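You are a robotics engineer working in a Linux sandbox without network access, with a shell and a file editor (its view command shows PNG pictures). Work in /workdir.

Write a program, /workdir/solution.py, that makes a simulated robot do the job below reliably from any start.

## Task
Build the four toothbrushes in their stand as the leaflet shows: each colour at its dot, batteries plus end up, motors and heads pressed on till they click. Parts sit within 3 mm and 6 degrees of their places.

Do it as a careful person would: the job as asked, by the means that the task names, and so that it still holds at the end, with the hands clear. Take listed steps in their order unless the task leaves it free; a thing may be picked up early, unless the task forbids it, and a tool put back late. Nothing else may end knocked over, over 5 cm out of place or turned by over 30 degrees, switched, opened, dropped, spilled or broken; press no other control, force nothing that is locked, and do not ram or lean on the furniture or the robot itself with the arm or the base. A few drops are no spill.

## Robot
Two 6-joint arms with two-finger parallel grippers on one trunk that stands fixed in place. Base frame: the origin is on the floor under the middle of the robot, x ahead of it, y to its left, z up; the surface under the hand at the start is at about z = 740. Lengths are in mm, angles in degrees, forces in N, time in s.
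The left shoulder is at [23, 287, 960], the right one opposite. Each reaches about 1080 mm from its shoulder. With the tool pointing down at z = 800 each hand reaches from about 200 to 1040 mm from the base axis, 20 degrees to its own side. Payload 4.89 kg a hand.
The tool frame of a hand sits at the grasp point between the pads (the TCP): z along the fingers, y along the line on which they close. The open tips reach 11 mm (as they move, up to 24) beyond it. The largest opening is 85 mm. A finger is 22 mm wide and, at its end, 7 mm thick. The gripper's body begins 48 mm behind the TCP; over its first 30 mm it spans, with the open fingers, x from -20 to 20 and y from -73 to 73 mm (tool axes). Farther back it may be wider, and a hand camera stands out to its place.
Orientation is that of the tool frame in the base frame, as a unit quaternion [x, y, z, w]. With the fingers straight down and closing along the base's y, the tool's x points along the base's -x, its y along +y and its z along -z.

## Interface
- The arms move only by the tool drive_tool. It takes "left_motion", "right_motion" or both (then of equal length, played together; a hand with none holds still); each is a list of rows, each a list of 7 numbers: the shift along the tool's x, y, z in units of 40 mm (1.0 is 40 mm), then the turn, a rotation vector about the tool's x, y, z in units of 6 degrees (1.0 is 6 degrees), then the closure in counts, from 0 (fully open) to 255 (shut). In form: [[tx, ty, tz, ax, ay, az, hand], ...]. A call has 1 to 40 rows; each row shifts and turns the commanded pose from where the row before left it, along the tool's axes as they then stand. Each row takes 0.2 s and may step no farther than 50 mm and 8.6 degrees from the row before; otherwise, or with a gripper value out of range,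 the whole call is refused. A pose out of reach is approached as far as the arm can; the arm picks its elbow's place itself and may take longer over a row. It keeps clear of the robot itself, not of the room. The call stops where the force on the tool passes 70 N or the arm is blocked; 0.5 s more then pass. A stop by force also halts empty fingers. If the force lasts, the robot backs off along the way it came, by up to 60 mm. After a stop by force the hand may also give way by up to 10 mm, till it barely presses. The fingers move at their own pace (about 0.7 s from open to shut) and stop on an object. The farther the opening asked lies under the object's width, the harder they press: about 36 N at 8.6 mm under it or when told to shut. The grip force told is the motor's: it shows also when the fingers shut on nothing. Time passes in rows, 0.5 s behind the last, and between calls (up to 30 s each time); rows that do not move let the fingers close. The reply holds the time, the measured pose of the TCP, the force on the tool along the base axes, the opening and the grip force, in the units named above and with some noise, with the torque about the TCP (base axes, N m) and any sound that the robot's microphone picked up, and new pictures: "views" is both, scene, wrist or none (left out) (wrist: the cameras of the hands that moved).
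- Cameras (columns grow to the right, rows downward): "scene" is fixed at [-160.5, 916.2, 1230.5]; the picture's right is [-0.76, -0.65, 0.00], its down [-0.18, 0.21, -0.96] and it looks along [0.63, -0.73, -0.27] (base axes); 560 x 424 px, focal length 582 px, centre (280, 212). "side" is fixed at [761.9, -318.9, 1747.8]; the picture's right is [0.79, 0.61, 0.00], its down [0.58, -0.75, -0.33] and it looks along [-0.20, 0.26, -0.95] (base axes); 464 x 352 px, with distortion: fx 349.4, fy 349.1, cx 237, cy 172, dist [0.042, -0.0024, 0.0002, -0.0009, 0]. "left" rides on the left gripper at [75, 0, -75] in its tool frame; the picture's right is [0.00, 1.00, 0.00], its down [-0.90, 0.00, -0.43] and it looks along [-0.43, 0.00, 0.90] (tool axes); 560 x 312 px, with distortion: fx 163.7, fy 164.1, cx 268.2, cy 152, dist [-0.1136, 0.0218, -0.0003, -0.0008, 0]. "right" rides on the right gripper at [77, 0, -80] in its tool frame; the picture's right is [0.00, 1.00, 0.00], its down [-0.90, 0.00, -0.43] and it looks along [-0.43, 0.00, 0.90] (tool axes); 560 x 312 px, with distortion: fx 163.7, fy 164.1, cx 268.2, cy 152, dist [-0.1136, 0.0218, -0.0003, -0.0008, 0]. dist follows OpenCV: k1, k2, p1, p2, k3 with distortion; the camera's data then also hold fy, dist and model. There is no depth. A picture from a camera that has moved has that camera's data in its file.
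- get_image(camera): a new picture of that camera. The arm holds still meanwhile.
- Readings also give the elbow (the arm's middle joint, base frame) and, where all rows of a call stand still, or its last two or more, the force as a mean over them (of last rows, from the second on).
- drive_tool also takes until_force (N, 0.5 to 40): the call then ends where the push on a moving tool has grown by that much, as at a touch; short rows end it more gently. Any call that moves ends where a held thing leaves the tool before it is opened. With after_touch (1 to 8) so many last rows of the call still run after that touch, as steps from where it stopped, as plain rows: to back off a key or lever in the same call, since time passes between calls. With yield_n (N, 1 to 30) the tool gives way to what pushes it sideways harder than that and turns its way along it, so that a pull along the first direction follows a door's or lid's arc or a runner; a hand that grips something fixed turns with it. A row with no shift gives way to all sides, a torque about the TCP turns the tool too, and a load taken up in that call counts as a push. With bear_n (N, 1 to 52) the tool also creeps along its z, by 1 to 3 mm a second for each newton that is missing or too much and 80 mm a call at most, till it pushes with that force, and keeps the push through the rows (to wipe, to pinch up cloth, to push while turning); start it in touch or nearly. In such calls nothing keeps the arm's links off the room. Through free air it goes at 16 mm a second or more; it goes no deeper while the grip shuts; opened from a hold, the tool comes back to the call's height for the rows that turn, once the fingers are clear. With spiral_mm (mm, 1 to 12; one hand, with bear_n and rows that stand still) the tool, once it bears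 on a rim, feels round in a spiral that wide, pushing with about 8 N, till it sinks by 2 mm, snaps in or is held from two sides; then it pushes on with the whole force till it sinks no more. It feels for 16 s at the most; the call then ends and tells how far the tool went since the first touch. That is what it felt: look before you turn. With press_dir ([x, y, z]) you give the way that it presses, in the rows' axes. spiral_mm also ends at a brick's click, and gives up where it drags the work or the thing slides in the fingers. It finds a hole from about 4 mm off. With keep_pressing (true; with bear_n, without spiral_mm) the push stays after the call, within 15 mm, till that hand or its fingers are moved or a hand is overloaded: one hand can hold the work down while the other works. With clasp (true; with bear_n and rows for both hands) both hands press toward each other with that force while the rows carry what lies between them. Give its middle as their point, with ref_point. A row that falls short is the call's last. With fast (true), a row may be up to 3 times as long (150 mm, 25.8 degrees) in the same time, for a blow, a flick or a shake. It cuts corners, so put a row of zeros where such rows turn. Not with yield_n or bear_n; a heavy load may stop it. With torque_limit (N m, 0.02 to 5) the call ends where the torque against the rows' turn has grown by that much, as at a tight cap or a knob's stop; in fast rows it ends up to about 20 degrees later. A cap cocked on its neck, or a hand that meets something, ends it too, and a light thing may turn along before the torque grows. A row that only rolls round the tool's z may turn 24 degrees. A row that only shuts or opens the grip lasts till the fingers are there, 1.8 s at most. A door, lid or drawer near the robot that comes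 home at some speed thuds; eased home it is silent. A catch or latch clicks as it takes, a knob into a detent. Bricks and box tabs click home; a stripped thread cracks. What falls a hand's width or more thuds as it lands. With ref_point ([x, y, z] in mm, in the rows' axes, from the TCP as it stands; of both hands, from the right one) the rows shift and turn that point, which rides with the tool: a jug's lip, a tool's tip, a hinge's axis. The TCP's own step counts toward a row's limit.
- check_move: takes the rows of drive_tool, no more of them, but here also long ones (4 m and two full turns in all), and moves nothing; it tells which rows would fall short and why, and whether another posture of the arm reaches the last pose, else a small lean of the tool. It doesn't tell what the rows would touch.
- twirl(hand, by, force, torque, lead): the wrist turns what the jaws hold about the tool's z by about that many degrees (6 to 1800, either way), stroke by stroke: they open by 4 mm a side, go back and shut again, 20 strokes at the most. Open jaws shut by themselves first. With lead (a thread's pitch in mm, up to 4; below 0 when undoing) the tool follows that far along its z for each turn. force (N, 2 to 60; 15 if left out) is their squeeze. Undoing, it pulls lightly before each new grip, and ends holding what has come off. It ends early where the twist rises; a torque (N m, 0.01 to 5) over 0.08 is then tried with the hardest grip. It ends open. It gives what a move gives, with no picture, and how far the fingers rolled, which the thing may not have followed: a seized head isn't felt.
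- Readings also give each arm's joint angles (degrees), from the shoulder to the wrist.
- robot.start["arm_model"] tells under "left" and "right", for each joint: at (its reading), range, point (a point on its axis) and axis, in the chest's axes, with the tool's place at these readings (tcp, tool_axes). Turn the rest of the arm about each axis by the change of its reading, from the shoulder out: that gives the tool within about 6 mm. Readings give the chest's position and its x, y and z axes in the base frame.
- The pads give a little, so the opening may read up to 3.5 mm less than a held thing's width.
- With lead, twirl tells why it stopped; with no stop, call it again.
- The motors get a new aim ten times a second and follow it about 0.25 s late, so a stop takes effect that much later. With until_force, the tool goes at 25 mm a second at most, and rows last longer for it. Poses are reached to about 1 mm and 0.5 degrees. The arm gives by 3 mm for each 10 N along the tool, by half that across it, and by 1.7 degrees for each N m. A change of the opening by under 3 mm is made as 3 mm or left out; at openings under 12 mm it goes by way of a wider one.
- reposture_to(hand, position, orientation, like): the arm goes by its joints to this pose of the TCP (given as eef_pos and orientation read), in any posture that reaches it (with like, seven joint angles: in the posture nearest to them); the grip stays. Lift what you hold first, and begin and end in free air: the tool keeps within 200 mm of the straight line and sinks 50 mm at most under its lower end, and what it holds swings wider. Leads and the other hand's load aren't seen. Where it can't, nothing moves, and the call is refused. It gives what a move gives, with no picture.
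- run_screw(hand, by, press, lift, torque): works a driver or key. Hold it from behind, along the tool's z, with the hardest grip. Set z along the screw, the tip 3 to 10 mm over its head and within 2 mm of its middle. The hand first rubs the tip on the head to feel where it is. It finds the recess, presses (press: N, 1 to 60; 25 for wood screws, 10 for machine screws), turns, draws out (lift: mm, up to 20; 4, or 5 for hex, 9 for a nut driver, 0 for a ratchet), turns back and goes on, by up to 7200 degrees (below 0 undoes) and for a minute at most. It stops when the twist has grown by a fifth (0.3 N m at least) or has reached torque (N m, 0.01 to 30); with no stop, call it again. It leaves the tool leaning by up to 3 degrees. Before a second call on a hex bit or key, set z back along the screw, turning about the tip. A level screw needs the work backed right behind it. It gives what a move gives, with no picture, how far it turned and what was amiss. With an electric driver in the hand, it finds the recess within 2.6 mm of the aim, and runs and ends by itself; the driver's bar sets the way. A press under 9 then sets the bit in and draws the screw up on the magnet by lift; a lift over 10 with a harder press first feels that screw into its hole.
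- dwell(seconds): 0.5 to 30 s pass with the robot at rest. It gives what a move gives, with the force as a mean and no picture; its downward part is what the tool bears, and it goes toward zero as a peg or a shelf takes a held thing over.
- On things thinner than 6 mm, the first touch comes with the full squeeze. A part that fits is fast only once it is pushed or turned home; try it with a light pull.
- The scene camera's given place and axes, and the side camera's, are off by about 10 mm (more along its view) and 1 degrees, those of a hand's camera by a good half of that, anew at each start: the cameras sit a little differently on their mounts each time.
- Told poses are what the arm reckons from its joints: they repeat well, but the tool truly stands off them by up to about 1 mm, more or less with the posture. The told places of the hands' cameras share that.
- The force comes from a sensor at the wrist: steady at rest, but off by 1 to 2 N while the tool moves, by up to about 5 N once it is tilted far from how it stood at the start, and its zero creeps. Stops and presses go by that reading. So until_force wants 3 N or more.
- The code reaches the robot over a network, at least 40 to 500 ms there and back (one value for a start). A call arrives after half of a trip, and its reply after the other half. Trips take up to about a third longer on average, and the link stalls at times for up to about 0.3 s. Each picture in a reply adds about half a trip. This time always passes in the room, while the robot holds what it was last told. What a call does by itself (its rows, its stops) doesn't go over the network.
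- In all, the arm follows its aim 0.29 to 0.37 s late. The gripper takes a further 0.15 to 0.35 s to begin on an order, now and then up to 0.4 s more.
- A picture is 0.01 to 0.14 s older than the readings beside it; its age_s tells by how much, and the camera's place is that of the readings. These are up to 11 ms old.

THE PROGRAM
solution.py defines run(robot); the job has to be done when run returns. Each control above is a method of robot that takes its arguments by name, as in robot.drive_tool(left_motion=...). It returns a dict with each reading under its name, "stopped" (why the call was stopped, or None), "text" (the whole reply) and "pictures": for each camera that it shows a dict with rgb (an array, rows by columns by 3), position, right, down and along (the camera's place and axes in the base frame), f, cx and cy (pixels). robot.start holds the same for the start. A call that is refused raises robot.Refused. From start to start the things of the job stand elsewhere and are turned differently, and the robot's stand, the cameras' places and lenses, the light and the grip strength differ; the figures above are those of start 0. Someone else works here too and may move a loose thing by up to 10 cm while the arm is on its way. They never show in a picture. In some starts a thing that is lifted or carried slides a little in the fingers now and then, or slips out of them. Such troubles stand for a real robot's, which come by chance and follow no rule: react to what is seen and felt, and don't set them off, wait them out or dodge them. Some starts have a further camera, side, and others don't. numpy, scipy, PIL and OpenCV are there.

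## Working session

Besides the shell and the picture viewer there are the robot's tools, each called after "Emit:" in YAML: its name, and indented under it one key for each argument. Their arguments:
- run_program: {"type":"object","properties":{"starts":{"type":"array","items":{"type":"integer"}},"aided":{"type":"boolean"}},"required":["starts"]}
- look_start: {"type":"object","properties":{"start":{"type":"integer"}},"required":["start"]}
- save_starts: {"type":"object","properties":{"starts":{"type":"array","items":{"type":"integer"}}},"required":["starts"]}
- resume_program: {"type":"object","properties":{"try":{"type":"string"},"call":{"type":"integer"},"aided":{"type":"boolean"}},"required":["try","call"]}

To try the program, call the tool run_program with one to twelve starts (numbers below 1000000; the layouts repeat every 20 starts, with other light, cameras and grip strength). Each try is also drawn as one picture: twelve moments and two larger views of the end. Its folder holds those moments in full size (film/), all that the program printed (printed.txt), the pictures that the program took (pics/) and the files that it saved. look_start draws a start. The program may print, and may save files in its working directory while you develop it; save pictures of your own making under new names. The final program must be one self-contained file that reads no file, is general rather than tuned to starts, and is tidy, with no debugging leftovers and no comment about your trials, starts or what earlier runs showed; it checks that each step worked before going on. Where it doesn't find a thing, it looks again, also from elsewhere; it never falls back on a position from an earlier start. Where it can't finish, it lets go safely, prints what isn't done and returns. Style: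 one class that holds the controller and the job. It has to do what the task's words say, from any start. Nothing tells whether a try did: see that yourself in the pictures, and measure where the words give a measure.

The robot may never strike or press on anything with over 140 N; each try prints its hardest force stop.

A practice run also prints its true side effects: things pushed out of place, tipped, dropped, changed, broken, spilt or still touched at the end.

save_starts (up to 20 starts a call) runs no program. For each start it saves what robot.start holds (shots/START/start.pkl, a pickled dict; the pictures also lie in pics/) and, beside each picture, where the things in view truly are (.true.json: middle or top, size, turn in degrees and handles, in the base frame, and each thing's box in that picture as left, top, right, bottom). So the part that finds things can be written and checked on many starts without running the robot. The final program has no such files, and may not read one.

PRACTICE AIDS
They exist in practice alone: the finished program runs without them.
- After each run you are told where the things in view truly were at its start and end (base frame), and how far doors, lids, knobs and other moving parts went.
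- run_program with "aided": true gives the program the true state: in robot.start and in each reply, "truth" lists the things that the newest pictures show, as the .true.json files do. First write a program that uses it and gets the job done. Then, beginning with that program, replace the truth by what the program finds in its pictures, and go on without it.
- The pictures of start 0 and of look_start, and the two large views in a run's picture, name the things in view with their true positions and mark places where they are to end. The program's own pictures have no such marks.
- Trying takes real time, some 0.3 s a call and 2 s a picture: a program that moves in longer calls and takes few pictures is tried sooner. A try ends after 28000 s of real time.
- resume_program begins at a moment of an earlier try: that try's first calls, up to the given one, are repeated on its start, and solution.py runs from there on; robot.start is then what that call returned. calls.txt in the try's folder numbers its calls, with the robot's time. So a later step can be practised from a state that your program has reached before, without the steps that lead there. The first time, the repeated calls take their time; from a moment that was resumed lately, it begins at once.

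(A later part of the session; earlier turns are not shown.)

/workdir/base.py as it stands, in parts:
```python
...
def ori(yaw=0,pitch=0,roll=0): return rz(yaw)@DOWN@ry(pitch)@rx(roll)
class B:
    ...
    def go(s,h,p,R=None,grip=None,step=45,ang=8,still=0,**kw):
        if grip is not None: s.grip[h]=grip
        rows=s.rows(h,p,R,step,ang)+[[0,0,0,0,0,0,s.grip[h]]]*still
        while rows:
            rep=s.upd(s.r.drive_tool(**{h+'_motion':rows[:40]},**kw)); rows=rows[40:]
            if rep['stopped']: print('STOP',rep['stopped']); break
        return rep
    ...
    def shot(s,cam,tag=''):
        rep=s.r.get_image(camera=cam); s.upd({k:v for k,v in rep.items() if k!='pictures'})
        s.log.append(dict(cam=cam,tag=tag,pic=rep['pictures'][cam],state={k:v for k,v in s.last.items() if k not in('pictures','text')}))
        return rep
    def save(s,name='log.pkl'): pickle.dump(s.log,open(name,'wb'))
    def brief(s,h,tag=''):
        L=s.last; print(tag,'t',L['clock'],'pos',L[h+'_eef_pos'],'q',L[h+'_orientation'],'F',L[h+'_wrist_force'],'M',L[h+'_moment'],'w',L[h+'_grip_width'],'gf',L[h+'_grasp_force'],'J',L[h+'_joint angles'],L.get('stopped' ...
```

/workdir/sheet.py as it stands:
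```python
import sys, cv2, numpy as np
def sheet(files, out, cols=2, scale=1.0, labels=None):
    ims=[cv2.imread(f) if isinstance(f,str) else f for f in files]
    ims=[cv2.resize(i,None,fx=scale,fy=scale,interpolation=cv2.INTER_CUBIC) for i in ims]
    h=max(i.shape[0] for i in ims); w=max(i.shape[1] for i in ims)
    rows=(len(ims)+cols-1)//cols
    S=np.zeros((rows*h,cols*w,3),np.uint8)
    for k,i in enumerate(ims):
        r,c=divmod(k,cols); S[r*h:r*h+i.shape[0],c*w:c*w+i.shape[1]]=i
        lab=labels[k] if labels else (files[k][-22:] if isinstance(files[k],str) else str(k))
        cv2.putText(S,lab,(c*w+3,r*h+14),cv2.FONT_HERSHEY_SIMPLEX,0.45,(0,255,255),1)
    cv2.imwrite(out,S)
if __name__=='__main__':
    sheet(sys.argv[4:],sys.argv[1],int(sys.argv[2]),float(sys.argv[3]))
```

View /workdir/v/a.png

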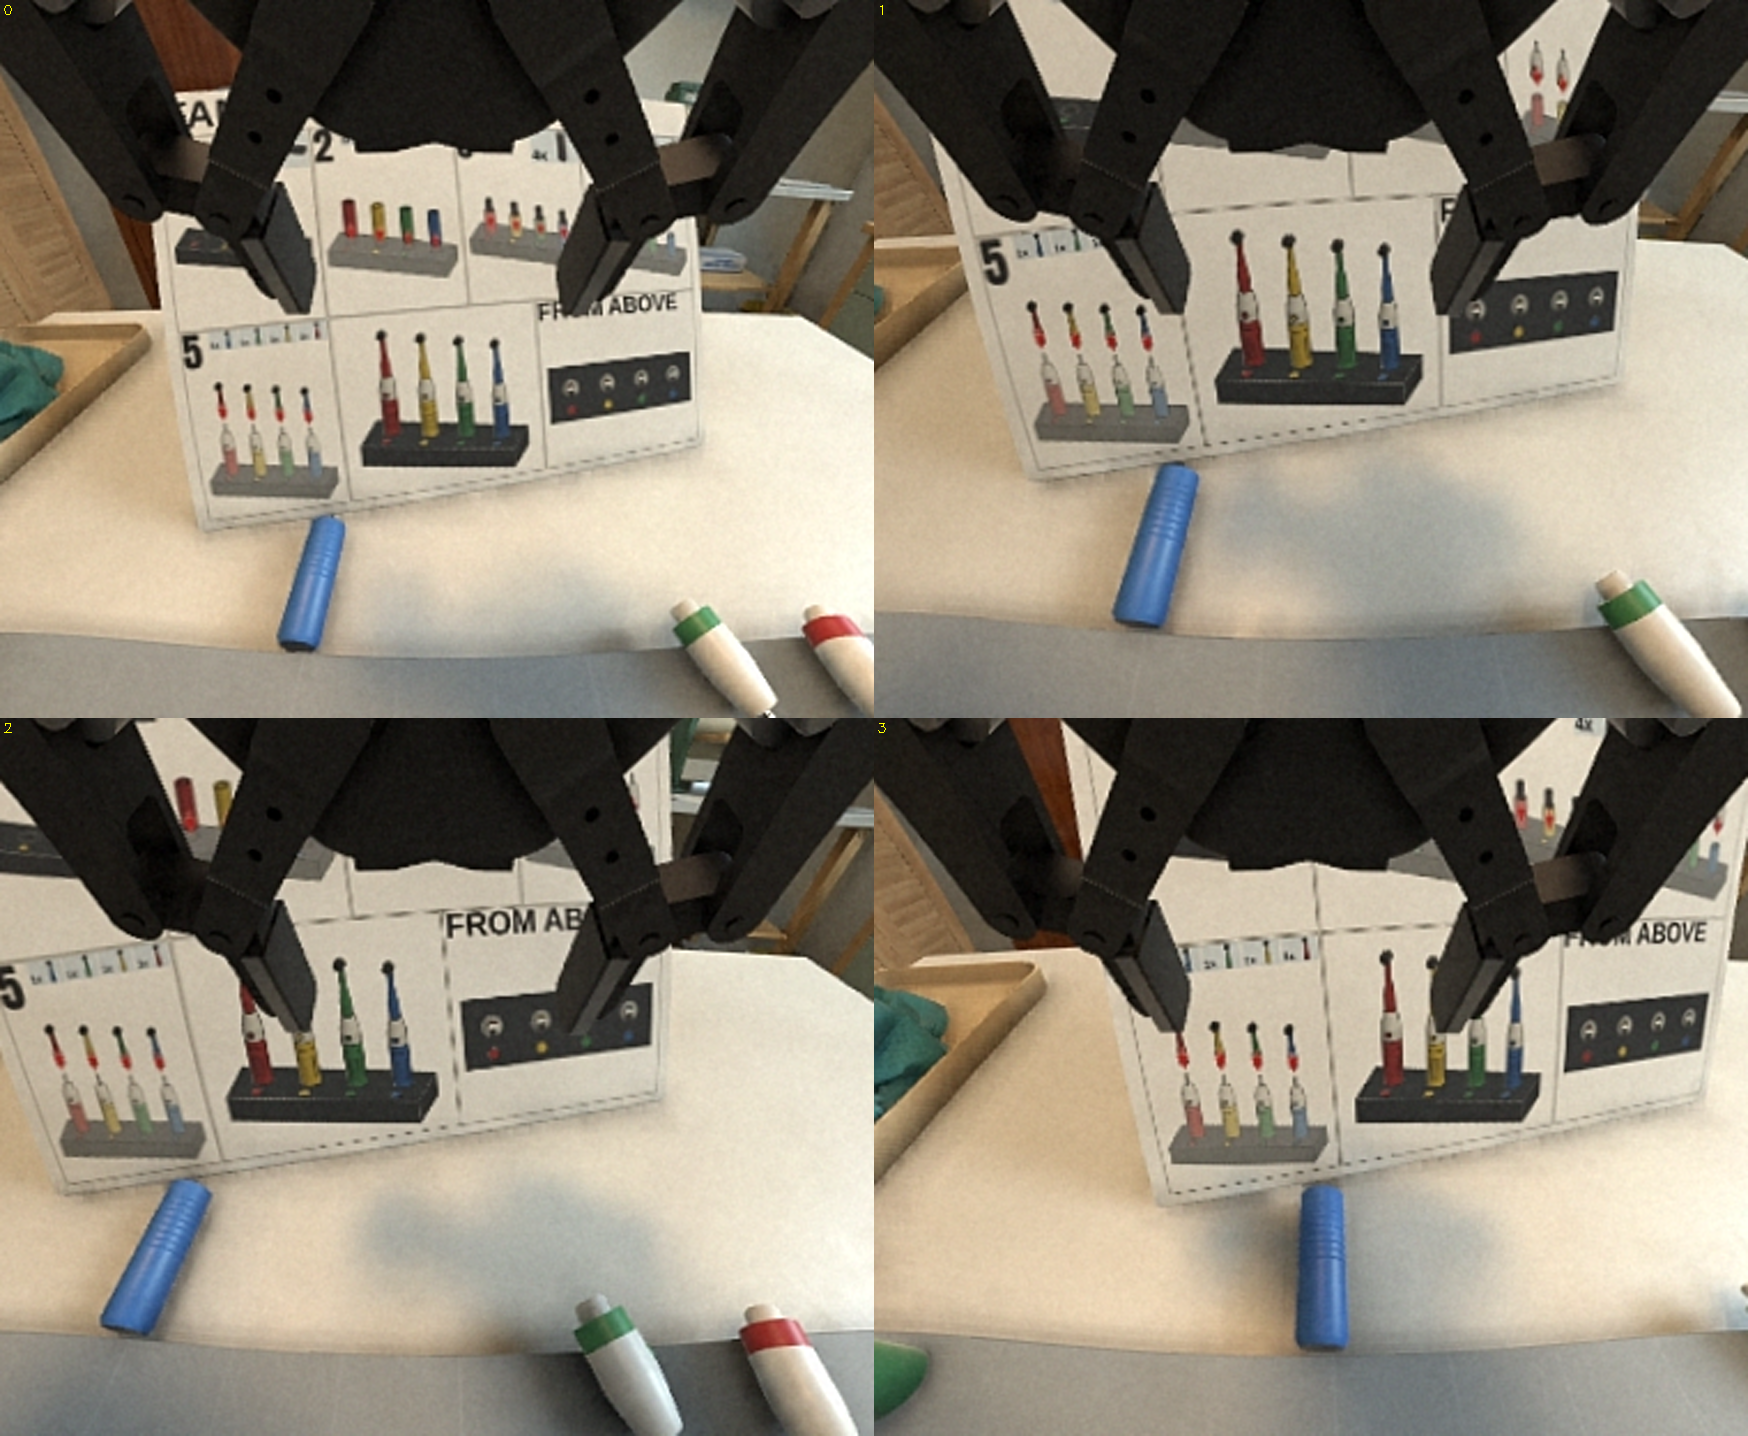

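View /workdir/v/b.png

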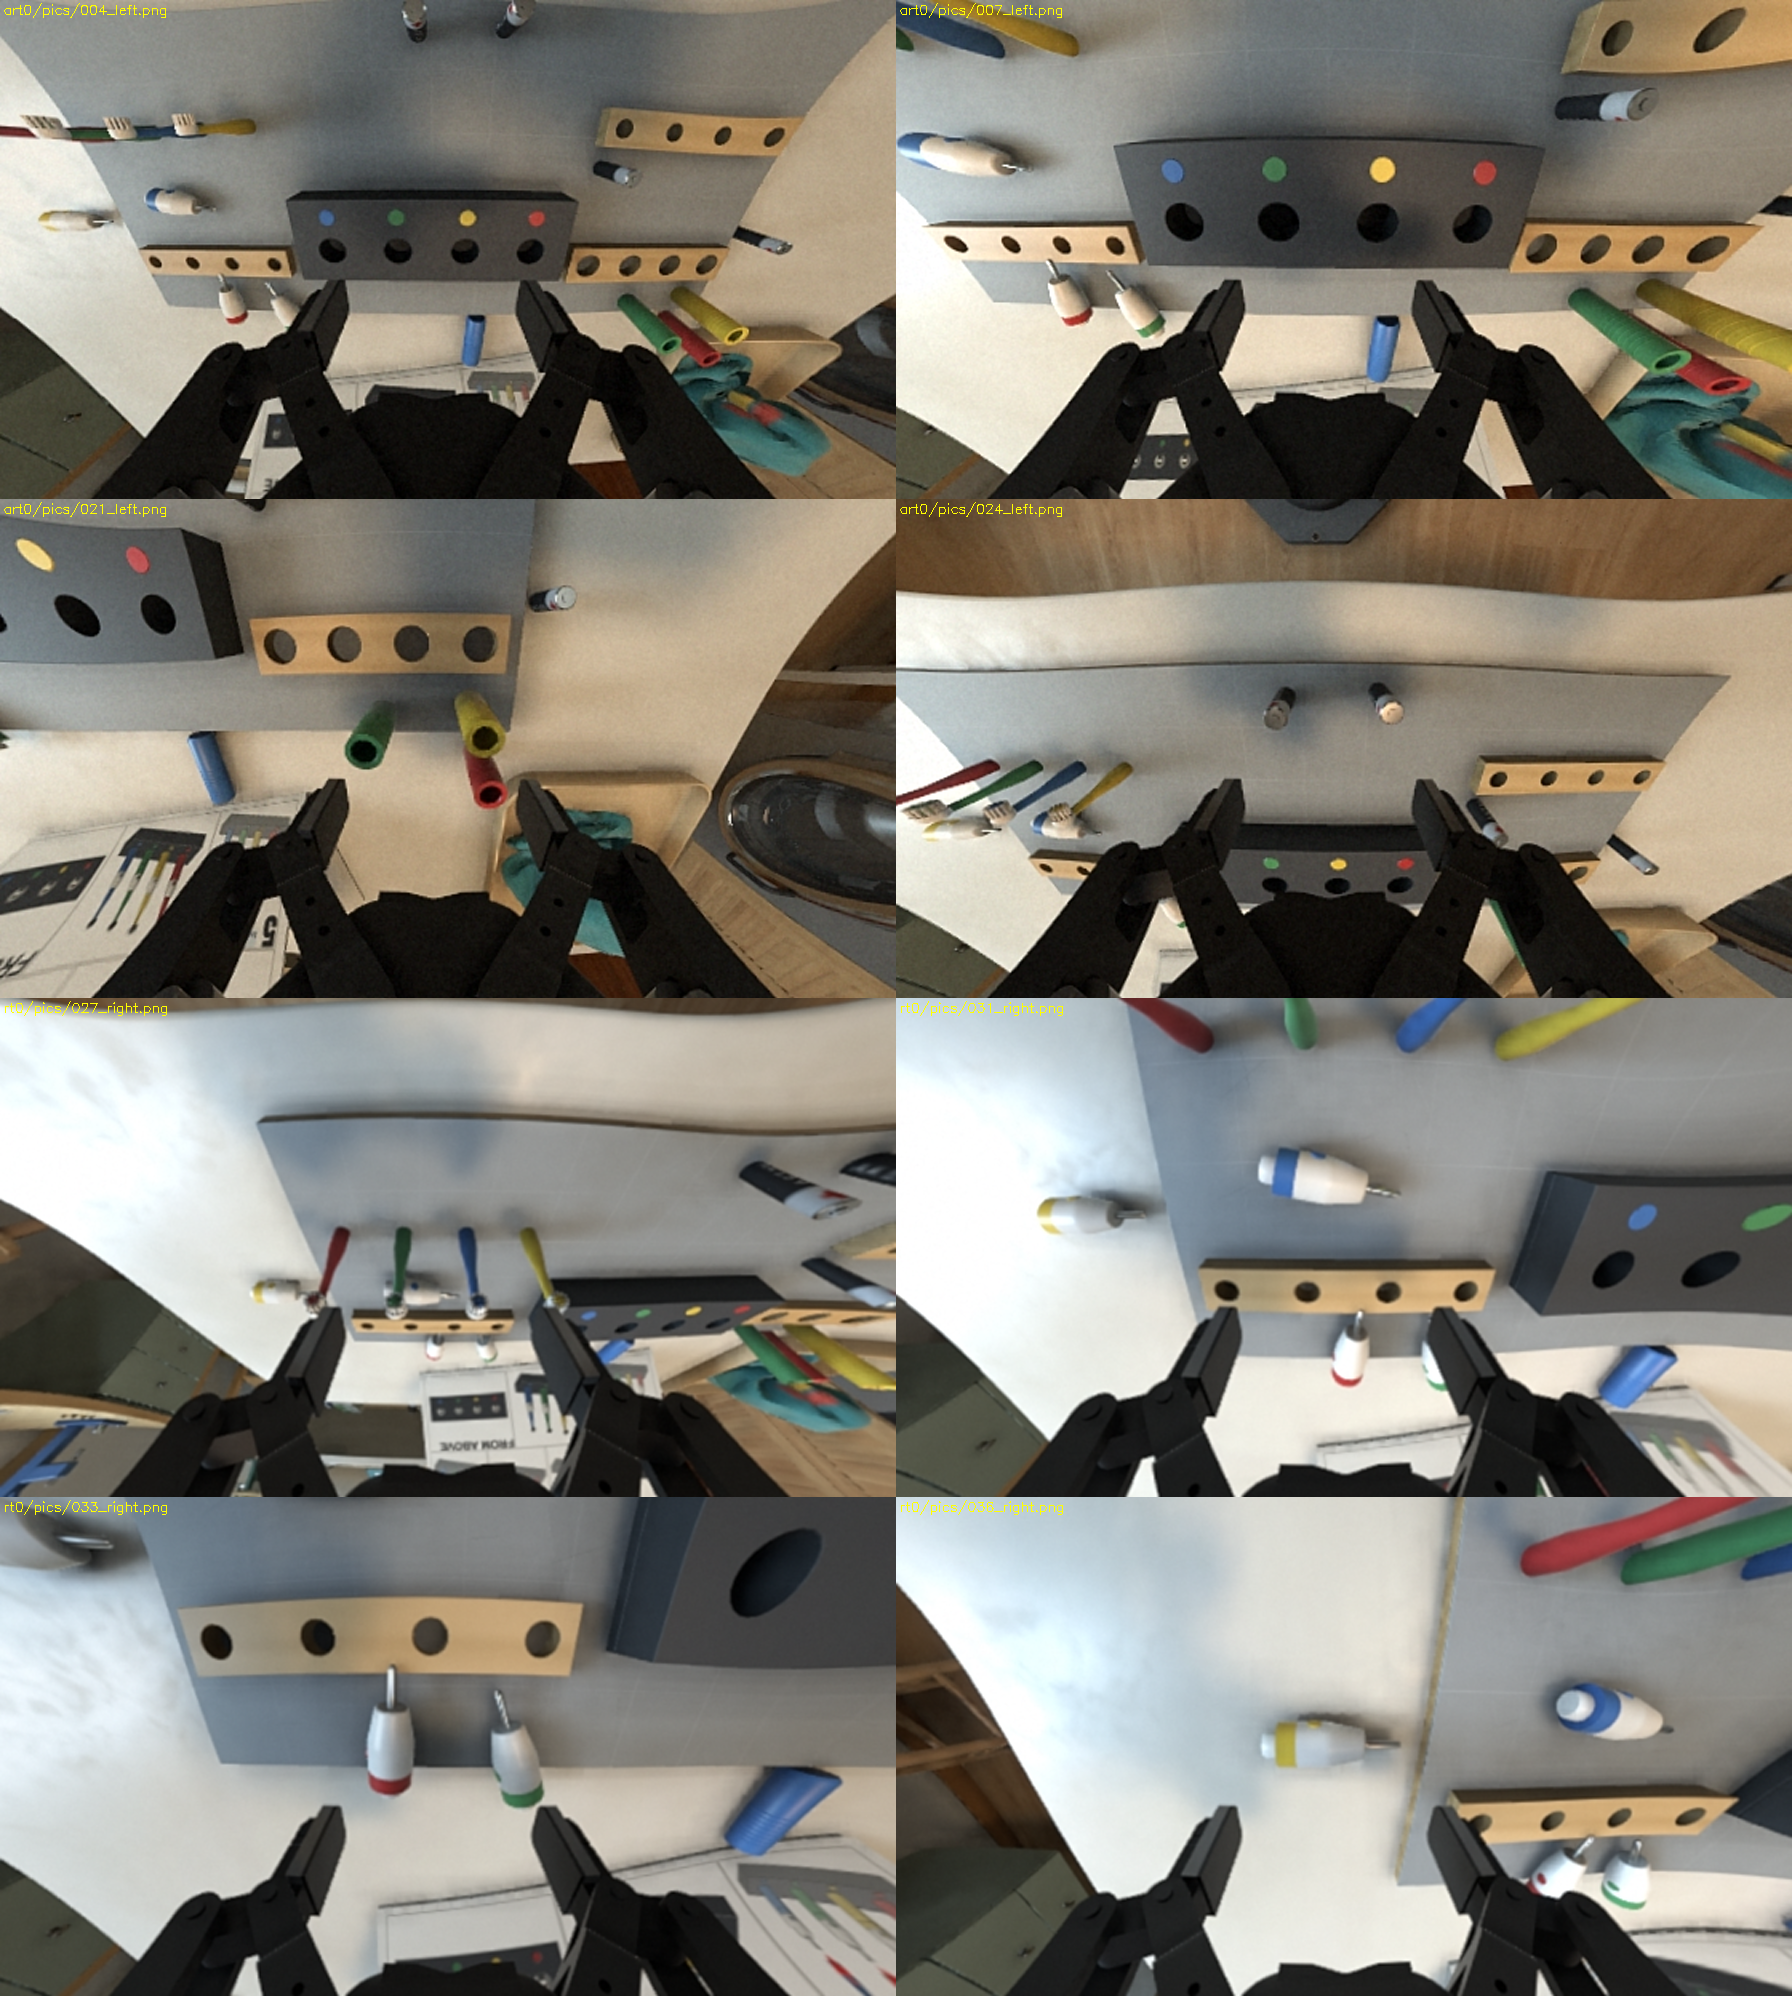

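```bash
cd /workdir
cat > exp2.py <<'E'
def run(robot):
    b=B(robot); t=time.time()
    C=np.array([690.,5,790])
    for h,o,park in (('left','right',[480,-450,1104]),('right','left',[480,450,1100])):
        b.go(o,park,ori())
        s=1 if h=='left' else -1
        for yaw,pitch,roll,d,dy in [(0,0,0,170,0),(0,25,0,150,0),(0,-25,0,150,0),(0,0,25,150,0),(0,0,-25,150,0),(0,0,0,140,60),(0,0,0,140,-60),(-60*s,0,0,160,0),(-100*s,10,0,160,0),(0,0,0,200,0),(60*s,0,0,160,0),(100*s,10,0,160,0),(0,0,0,260,0)]:
            R=ori(yaw,pitch,roll); look=R@np.array([-0.26,0,0.966])
            p=C+[0,dy,0]-look*d-R@np.array([75,0,-75]); p[2]=max(p[2],860)
            b.go(h,p,R,still=1); b.brief(h); b.shot(h,'cal')
        b.go(h,[600,200*s,1000],ori())
    b.save(); print('real',time.time()-t)
E
cat base.py exp2.py > solution.py
```

```text
(no output)
```

Emit:
run_program:
  starts: [0]

```text
start 0: the program ran to its end; ended at 83 s after 56 calls; force stops 0; side effects: none; picture: runs/003_start0/film.png
truly, at the start (base frame, mm): toothbrush barrel middle [793.0, 332.0, 777.0], turned -97.0 degrees; toothbrush battery middle [597.0, 168.0, 777.0], turned 175.0 degrees; toothbrush barrel middle [744.0, 321.0, 789.0], turned -111.0 degrees; toothbrush battery middle [495.0, -2.0, 777.0], turned -163.0 degrees; toothbrush barrel middle [753.0, 249.0, 789.0], turned 158.0 degrees; toothbrush battery middle [664.0, 373.0, 765.0], turned 137.0 degrees; toothbrush barrel middle [811.0, 64.0, 752.0], turned 89.0 degrees; toothbrush battery middle [491.0, 66.0, 777.0], turned 94.0 degrees; red banded motor middle [744.0, -225.0, 766.0], turned -5.0 degrees; brush head middle [559.0, -305.0, 790.0], turned -90.0 degrees; yellow banded motor middle [651.0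, -392.0, 752.0], turned 90.0 degrees; brush head middle [559.0, -155.0, 790.0], turned -90.0 degrees; green banded motor middle [754.0, -160.0, 764.0], turned 113.0 degrees; brush head middle [559.0, -255.0, 790.0], turned -90.0 degrees; blue banded motor middle [629.0, -241.0, 764.0], turned -8.0 degrees; brush head middle [559.0, -205.0, 790.0], turned -90.0 degrees
truly, at the end (base frame, mm): toothbrush barrel middle [793.0, 332.0, 777.0], turned -97.0 degrees; toothbrush battery middle [597.0, 168.0, 777.0], turned 175.0 degrees; toothbrush barrel middle [744.0, 321.0, 789.0], turned -111.0 degrees; toothbrush battery middle [495.0, -2.0, 777.0], turned -163.0 degrees; toothbrush barrel middle [753.0, 249.0, 789.0], turned 158.0 degrees; toothbrush battery middle [664.0, 373.0, 765.0], turned 137.0 degrees; toothbrush barrel middle [811.0, 64.0, 752.0], turned 89.0 degrees; toothbrush battery middle [491.0, 66.0, 777.0], turned 94.0 degrees; red banded motor middle [744.0, -225.0, 766.0], turned -5.0 degrees; brush head middle [559.0, -305.0, 790.0], turned -90.0 degrees; yellow banded motor middle [651.0, -392.0, 752.0], turned 90.0 degrees; brush head middle [559.0, -155.0, 790.0], turned -90.0 degrees; green banded motor middle [754.0, -160.0, 764.0], turned 113.0 degrees; brush head middle [559.0, -255.0, 790.0], turned -90.0 degrees; blue banded motor middle [629.0, -241.0, 764.0], turned -8.0 degrees; brush head middle [559.0, -205.0, 790.0], turned -90.0 degrees
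066, 0.055] F [0.5, 0.0, -0.1] M [0.02, 0.05, 0.0] w 85.3 gf 0.0 J [17.1, 36.4, 0.0, 85.8, 126.7, 81.2, 117.5] None
 t 37.9 pos [697.3, 5.2, 965.7] q [0.0, 1.0, -0.001, 0.001] F [-0.1, 0.3, -0.1] M [-0.03, -0.02, 0.01] w 85.3 gf 0.0 J [22.9, 38.5, 0.0, 64.0, 102.7, 90.0, 22.9] None
 t 46.1 pos [719.6, 5.5, 879.0] q [0.0, 1.0, 0.0, 0.0] F [0.4, 1.3, -0.9] M [-0.18, 0.05, 0.01] w 85.3 gf 0.0 J [23.0, 46.0, 0.0, 64.1, 110.0, 90.0, 22.9] None
 t 48.4 pos [752.5, 4.9, 859.1] q [0.0, 0.976, 0.0, -0.217] F [-0.1, 0.1, -0.4] M [-0.03, 0.01, 0.0] w 85.3 gf 0.0 J [19.6, 75.4, 0.0, 7.0, 58.6, 81.9, 17.8] None
 t 51.2 pos [693.1, 4.5, 869.8] q [-0.001, 0.976, 0.002, 0.218] F [0.8, 0.5, -1.3] M [-0.03, 0.03, -0.02] w 85.3 gf 0.1 J [27.2, 38.5, 0.0, 89.6, 151.0, 101.1, 24.9] None
 t 53.6 pos [726.1, 34.9, 859.1] q [0.0, 0.976, -0.22, -0.001] F [1.3, 1.0, -1.6] M [-0.25, 0.14, -0.07] w 85.3 gf 0.0 J [31.1, 61.8, 0.0, 36.9, 84.9, 111.5, 33.7] None
 t 56.4 pos [725.9, -25.0, 860.0] q [-0.001, 0.976, 0.219, 0.001] F [-0.7, 0.6, 0.3] M [-0.07, -0.07, -0.03] w 85.3 gf 0.0 J [13.0, 41.8, 0.0, 80.5, 128.4, 65.4, 14.3] None
 t 58.6 pos [728.9, 65.6, 859.9] q [0.003, 1.0, -0.002, -0.002] F [0.5, 0.8, -0.5] M [-0.11, 0.06, 0.01] w 85.3 gf 0.1 J [26.7, 53.3, 0.0, 53.2, 106.3, 90.1, 26.9] None
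 t 60.5 pos [729.0, -55.5, 859.7] q [-0.003, 1.0, 0.001, 0.0] F [-0.3, 1.0, -0.5] M [-0.15, -0.04, -0.01] w 85.3 gf 0.2 J [18.4, 43.8, 0.0, 71.0, 114.8, 89.9, 18.1] None
 t 63.6 pos [706.8, 34.5, 869.8] q [-0.498, 0.867, 0.0, 0.001] F [0.4, 0.6, -0.8] M [-0.08, 0.05, 0.01] w 85.3 gf 0.0 J [25.3, 47.2, 0.0, 63.3, 110.6, 90.0, -34.5] None
 t 66.2 pos [682.2, 50.6, 861.7] q [0.764, -0.64, 0.065, 0.056] F [1.2, 0.3, -0.2] M [-0.04, 0.14, -0.03] w 85.3 gf 0.2 J [30.1, 48.9, 0.0, 60.9, 106.3, 99.2, -69.8] None
 t 70.2 pos [713.4, 5.5, 908.8] q [0.001, 1.0, -0.003, 0.001] F [0.2, 1.2, -0.6] M [-0.18, 0.03, 0.01] w 85.3 gf 0.2 J [23.3, 43.8, 0.0, 63.5, 107.2, 90.3, 23.4] None
 t 73.3 pos [705.7, -24.3, 869.3] q [0.501, 0.866, 0.001, -0.002] F [0.2, 0.4, -0.2] M [-0.04, 0.02, 0.01] w 85.3 gf 0.1 J [21.3, 42.7, 0.0, 71.6, 114.2, 89.8, 81.3] None
 t 75.9 pos [682.8, -40.9, 862.8] q [0.763, 0.641, 0.069, -0.053] F [0.6, 0.9, -0.4] M [-0.1, 0.11, 0.02] w 85.3 gf 0.0 J [17.8, 36.9, 0.0, 85.0, 126.9, 81.3, 118.1] None
 t 80.0 pos [696.9, 4.9, 965.7] q [-0.001, 1.0, 0.003, -0.004] F [-0.3, 0.4, -0.4] M [-0.06, -0.05, -0.01] w 85.3 gf 0.0 J [23.5, 39.6, 0.0, 62.1, 101.5, 89.5, 23.4] None
real 92.1783447265625
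```

```bash
cd /workdir; cat > cam.py <<'E'
import numpy as np, cv2, pickle
from scipy.spatial.transform import Rotation as Rot
from scipy.optimize import least_squares
class V:
    def __init__(s,pic,name='',fix=None):
        s.name=name; s.rgb=pic['rgb']; s.pic=pic
        R=np.array([pic['right'],pic['down'],pic['along']]).T
        u,_,vt=np.linalg.svd(R); s.R0=u@vt; s.p0=np.array(pic['position'],float)
        s.K=np.array([pic['f'],pic.get('fy',pic['f']),pic['cx'],pic['cy']]); s.d=np.array(pic.get('dist',np.zeros(5)))
        s.set(np.zeros(6) if fix is None else fix)
    def set(s,fix):
        s.R=s.R0@Rot.from_rotvec(np.radians(fix[3:6])).as_matrix(); s.p=s.p0+s.R0@fix[:3]
    def proj(s,P,off=0.0):
        q=(np.asarray(P,float)-s.p)@s.R; x=q[...,0]/q[...,2]; y=q[...,1]/q[...,2]
        k1,k2,p1,p2,k3=s.d; r2=x*x+y*y; g=1+r2*(k1+r2*(k2+r2*k3))
        xd=x*g+2*p1*x*y+p2*(r2+2*x*x); yd=y*g+p1*(r2+2*y*y)+2*p2*x*y
        return np.stack([xd*s.K[0]+s.K[2]+off,yd*s.K[1]+s.K[3]+off],-1)
    def ray(s,uv):
        uv=np.asarray(uv,float); K=np.array([[s.K[0],0,s.K[2]],[0,s.K[1],s.K[3]],[0,0,1]])
        n=cv2.undistortPointsIter(uv.reshape(-1,1,2),K,s.d,None,None,(3,50,1e-9)).reshape(uv.shape)
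        d=np.concatenate([n,np.ones(n.shape[:-1]+(1,))],-1)@s.R.T
        return d/np.linalg.norm(d,axis=-1,keepdims=True)
    def onz(s,uv,z):
        d=s.ray(uv); return s.p+d*((z-s.p[2])/d[...,2])[...,None]
    def ortho(s,x0,x1,y0,y1,z,res=1.0):
        X,Y=np.meshgrid(np.arange(x1,x0,-res),np.arange(y1,y0,-res),indexing='ij')
        uv=s.proj(np.stack([X,Y,np.full_like(X,z,dtype=float)],-1)).astype(np.float32)
        return cv2.remap(s.rgb,uv[...,0],uv[...,1],cv2.INTER_CUBIC),X,Y
E
cat > cal1.py <<'E'
from cam import *
from sheet import sheet
L=pickle.load(open('runs/003_start0/log.pkl','rb'))
vs=[V(l['pic'],l['cam']) for l in L]
ims=[v.ortho(630,750,-140,150,785,0.7)[0][...,::-1].copy() for v in vs]
sheet(ims,'v/a.png',4,1.0)
E
python3 cal1.py
```

```text
(no output)
```

View /workdir/v/a.png

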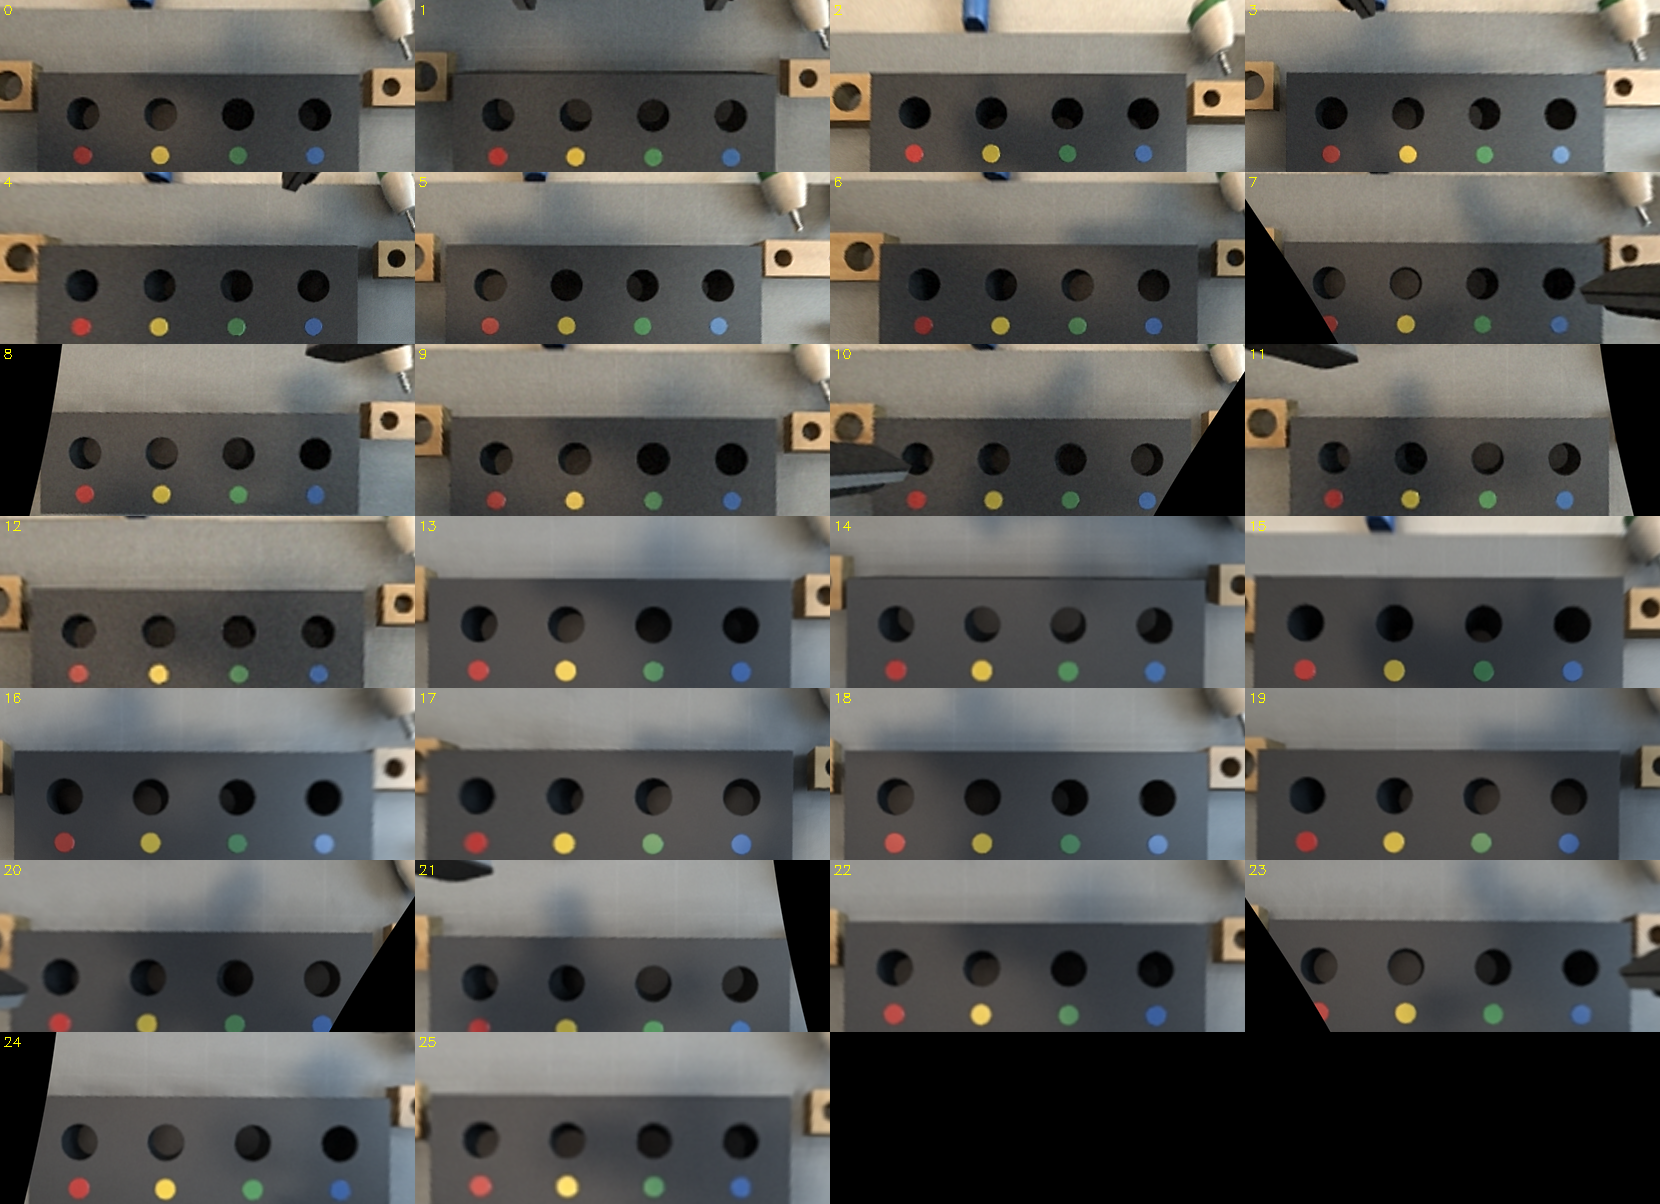

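```bash
cd /workdir; cat > cal1.py <<'E'
from cam import *
from sheet import sheet
import sys
L=pickle.load(open('runs/003_start0/log.pkl','rb'))
vs=[V(l['pic'],l['cam']) for l in L]
obs=[]
for i,v in enumerate(vs):
    im,X,Y=v.ortho(600,700,-140,150,785,0.4)
    f=im.astype(np.float32)
    ch=cv2.GaussianBlur(f.max(2)-f.min(2),(0,0),1.5)
    n,lab,st,cen=cv2.connectedComponentsWithStats((ch>38).astype(np.uint8))
    for k in range(1,n):
        a=st[k,4]*0.16
        if not 80<a<260 or abs(st[k,2]-st[k,3])>4: continue
        m=lab==k; x,y=X[m].mean(),Y[m].mean()
        if abs(x-636)>10: continue
        j=int(round((95-y)/60))
        r=np.hypot(X-x,Y-y); cin=f[r<4].mean(0); co=np.median(f[(r>9.5)&(r<11)],0)
        w=((f-co)@(cin-co))/((cin-co)@(cin-co)); w=np.clip((w-0.3)/0.4,0,1)*(r<9.5)
        x,y=(X*w).sum()/w.sum(),(Y*w).sum()/w.sum()
        obs.append((i,j,v.proj([x,y,785.])))
print(len(obs))
def res(x,sel,off,k=0):
    P=x[6:18].reshape(4,3); out=[]
    for i,j,uv in sel:
        vs[i].set(x[:6]); out.append(vs[i].proj(P[j],off)-uv)
    return np.concatenate(out)
fix={}
for h in ('left','right'):
  for off in (0,-0.5):
    sel=[o for o in obs if vs[o[0]].name==h]
    x0=np.r_[np.zeros(6),np.array([[636,95-60*j,785] for j in range(4)]).ravel()]
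    r=least_squares(res,x0,args=(sel,off),loss='soft_l1',f_scale=0.3)
    cov=np.linalg.inv(r.jac.T@r.jac)*np.mean(r.fun**2)
    print(h,off,'rms',np.sqrt(np.mean(r.fun**2)).round(3),r.x[:6].round(2),np.sqrt(np.diag(cov))[:9].round(2)); print(r.x[6:].reshape(4,3).round(2))
    if off==0: fix[h]=r.x[:6]; print(np.round(r.fun.reshape(-1,2).T,1))
pickle.dump(fix,open('fix0.pkl','wb'))
E
python3 cal1.py
```

```text
95
left 0 rms 0.161 [ -1.19   5.04 -19.85  -0.11  -0.15  -0.26] [0.19 0.19 0.21 0.05 0.05 0.07 0.13 0.15 0.2 ]
[[637.37  99.83 786.06]
 [637.36  39.61 786.04]
 [637.36 -20.78 786.17]
 [637.49 -80.86 786.52]]
[[-0.2 -0.1 -0.   0.3  0.2  0.2  0.2 -0.7 -0.3 -0.1 -0.3  0.3  0.3  0.3
   0.3 -0.   0.1  0.1  0.2  0.  -0.  -0.3 -0.2 -0.1 -0.2 -0.1  0.1  0.2
  -0.2 -0.1 -0.1  0.  -0.1  0.1  0.2  0.1 -0.1 -0.2  0.1  0.   0.1 -0.1
   0.2  0.  -0. ]
 [-0.2  0.1 -0.1 -0.1 -0.1 -0.1  0.   0.1  0.1  0.  -0.1  0.   0.1  0.1
   0.   0.1  0.2 -0.1  0.1 -0.3 -0.1 -0.2 -0.  -0.1 -0.3  0.  -0.1  0.1
   0.   0.1 -0.   0.1  0.1  0.   0.1  0.1  0.2  0.1 -0.1  0.   0.  -0.1
  -0.1  0.1 -0.1]]
left -0.5 rms 0.151 [ -1.39   4.93 -19.7    0.03  -0.25  -0.29] [0.17 0.18 0.19 0.05 0.05 0.06 0.12 0.14 0.19]
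[[637.39  99.79 786.07]
 [637.37  39.59 786.03]
 [637.37 -20.81 786.16]
 [637.51 -80.91 786.49]]
right 0 rms 0.16 [-5.21 -5.12  0.62  0.03  0.33 -0.33] [0.15 0.15 0.16 0.04 0.04 0.07 0.13 0.14 0.19]
[[637.16  99.42 785.23]
 [637.22  39.37 785.1 ]
 [637.27 -20.92 785.5 ]
 [637.51 -80.76 785.86]]
[[ 0.  -0.1  0.2  0.   0.1  0.1  0.3  0.  -0.1  0.  -0.2  0.1 -0.2 -0.1
   0.1  0.1 -0.  -0.2 -0.   0.2  0.  -0.3  0.  -0.  -0.  -0.1 -0.1 -0.
  -0.2 -0.   0.   0.1 -0.1 -0.  -0.  -0.  -0.   0.3 -0.   0.1  0.1  0.2
  -0.5  0.  -0.2 -0.   0.3  0.2  0.1 -0. ]
 [ 0.   0.1  0.1 -0.   0.4  0.4  0.1  0.2  0.1  0.2  0.1  0.2  0.  -0.1
   0.1 -0.   0.1  0.1  0.  -0.2 -0.3 -0.3 -0.4 -0.2 -0.2 -0.2 -0.4 -0.
  -0.1 -0.  -0.  -0.3  0.1  0.1  0.  -0.  -0.1  0.  -0.  -0.1 -0.1  0.2
  -0.3  0.2 -0.   0.2  0.1  0.1  0.1  0.1]]
right -0.5 rms 0.146 [-5.39 -5.19  0.75  0.17  0.22 -0.36] [0.13 0.13 0.14 0.04 0.04 0.06 0.11 0.12 0.17]
[[637.2   99.37 785.19]
 [637.23  39.35 785.11]
 [637.28 -20.93 785.5 ]
 [637.52 -80.8  785.87]]
```

```bash
cd /workdir; sed -i 's/def proj(s,P,off=0.0)/def proj(s,P,off=-0.5)/; s/uv=np.asarray(uv,float); K=/uv=np.asarray(uv,float)+0.5; K=/' cam.py; sed -i 's/for off in (0,-0.5)/for off in (-0.5,)/; s/if off==0: fix\[h\]=r.x\[:6\].*/fix[h]=r.x[:6]/' cal1.py; python3 cal1.py | grep rms; cat > meas.py <<'E'
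from cam import *
fix=pickle.load(open('fix0.pkl','rb'))
L=pickle.load(open('runs/003_start0/log.pkl','rb'))+pickle.load(open('runs/002_start0/log.pkl','rb'))
vs=[V(l['pic'],l['cam'],fix.get(l['cam'])) for l in L]
def edgefit(points,x0,views,span=3.0,iters=4,pol=0):
    """points(x)->(P,N) 3d contour points & 3d outward dirs"""
    x=np.array(x0,float)
    for it in range(iters):
        P,N=points(x); obs=[]
        t=np.arange(-span,span+.01,.25)
        for v in views:
            uv=v.proj(P); n=v.proj(P+N*.1)-uv; n/=np.linalg.norm(n,axis=1,keepdims=True)
            S=(uv[:,None]+n[:,None]*t[None,:,None]).astype(np.float32)
            im=cv2.GaussianBlur(v.rgb.astype(np.float32),(0,0),0.7)
            im=(im/255)**2.2*255 if pol==2 else im
            pr=cv2.remap(im,S[...,0],S[...,1],cv2.INTER_CUBIC)
            g=np.linalg.norm(pr[:,4:]-pr[:,:-4],axis=2); k=g.argmax(1)
            q=(P-v.p)@v.R
            ok=(k>0)&(k<g.shape[1]-1)&(g.max(1)>4)&(uv[:,0]>8)&(uv[:,0]<552)&(uv[:,1]>5)&(uv[:,1]<170)&(q[:,2]>0)
            obs.append((v,ok,uv+n*t[2:-2][k][:,None],n))
        def res(x):
            P,_=points(x); return np.concatenate([((v.proj(P[ok])-m[ok])*n[ok]).sum(1) for v,ok,m,n in obs if ok.any()])
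        r=least_squares(res,x,loss='cauchy',f_scale=0.3); x=r.x; span=max(2,span-1)
    return x.round(2),len(r.fun),np.median(abs(r.fun)).round(2)
a=np.linspace(0,2*np.pi,32,endpoint=False); U=np.c_[np.cos(a),np.sin(a),0*a]
circ=lambda x:(x[:3]+x[3]*U,U)
def line(axis,lo,hi):
    def f(x):
        t=np.linspace(lo,hi,20); P=np.zeros((20,3)); P[:,1-axis]=t; P[:,axis]=x[0]; P[:,2]=x[1]; N=np.zeros((20,3)); N[:,axis]=1
        return P,N
    return f
if __name__=='__main__':
  W=[v for v in vs if v.name!='scene']
  for j in range(4): print('hole',edgefit(circ,[669,99.5-60*j,785,12.5],W[:26]),'dot',edgefit(circ,[637,99.5-60*j,785,7],W[:26]))
  v=vs[12]
  im,X,Y=v.ortho(420,860,-420,420,752,0.5); im=im[...,::-1].copy()
  for x in range(450,860,50): cv2.line(im,(0,int((860-x)*2)),(1680,int((860-x)*2)),(0,0,255),1); cv2.putText(im,str(x),(0,int((860-x)*2)-2),0,.5,(0,0,255))
  for y in range(-400,420,50): cv2.line(im,(int((420-y)*2),0),(int((420-y)*2),900),(0,0,255),1); cv2.putText(im,str(y),(int((420-y)*2),12),0,.5,(0,0,255))
  cv2.imwrite('v/a.png',im)
E
python3 meas.py
```

```text
left -0.5 rms 0.15 [ -1.39   4.93 -19.7    0.03  -0.25  -0.29] [0.17 0.18 0.19 0.05 0.05 0.06 0.12 0.14 0.19]
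right -0.5 rms 0.146 [-5.39 -5.19  0.75  0.17  0.22 -0.36] [0.13 0.13 0.14 0.04 0.04 0.06 0.11 0.12 0.17]
hole (array([669.22,  99.6 , 785.18,  12.6 ]), 712, np.float64(0.27)) dot (array([637.21,  99.57, 785.42,   6.76]), 701, np.float64(0.26))
hole (array([669.3 ,  39.43, 785.12,  12.59]), 823, np.float64(0.25)) dot (array([637.29,  39.41, 785.6 ,   6.86]), 819, np.float64(0.25))
hole (array([669.39, -20.7 , 785.05,  12.55]), 832, np.float64(0.24)) dot (array([637.34, -20.86, 785.75,   6.69]), 832, np.float64(0.25))
hole (array([669.4 , -80.75, 785.38,  12.54]), 727, np.float64(0.24)) dot (array([637.48, -80.86, 786.2 ,   6.57]), 741, np.float64(0.25))
```

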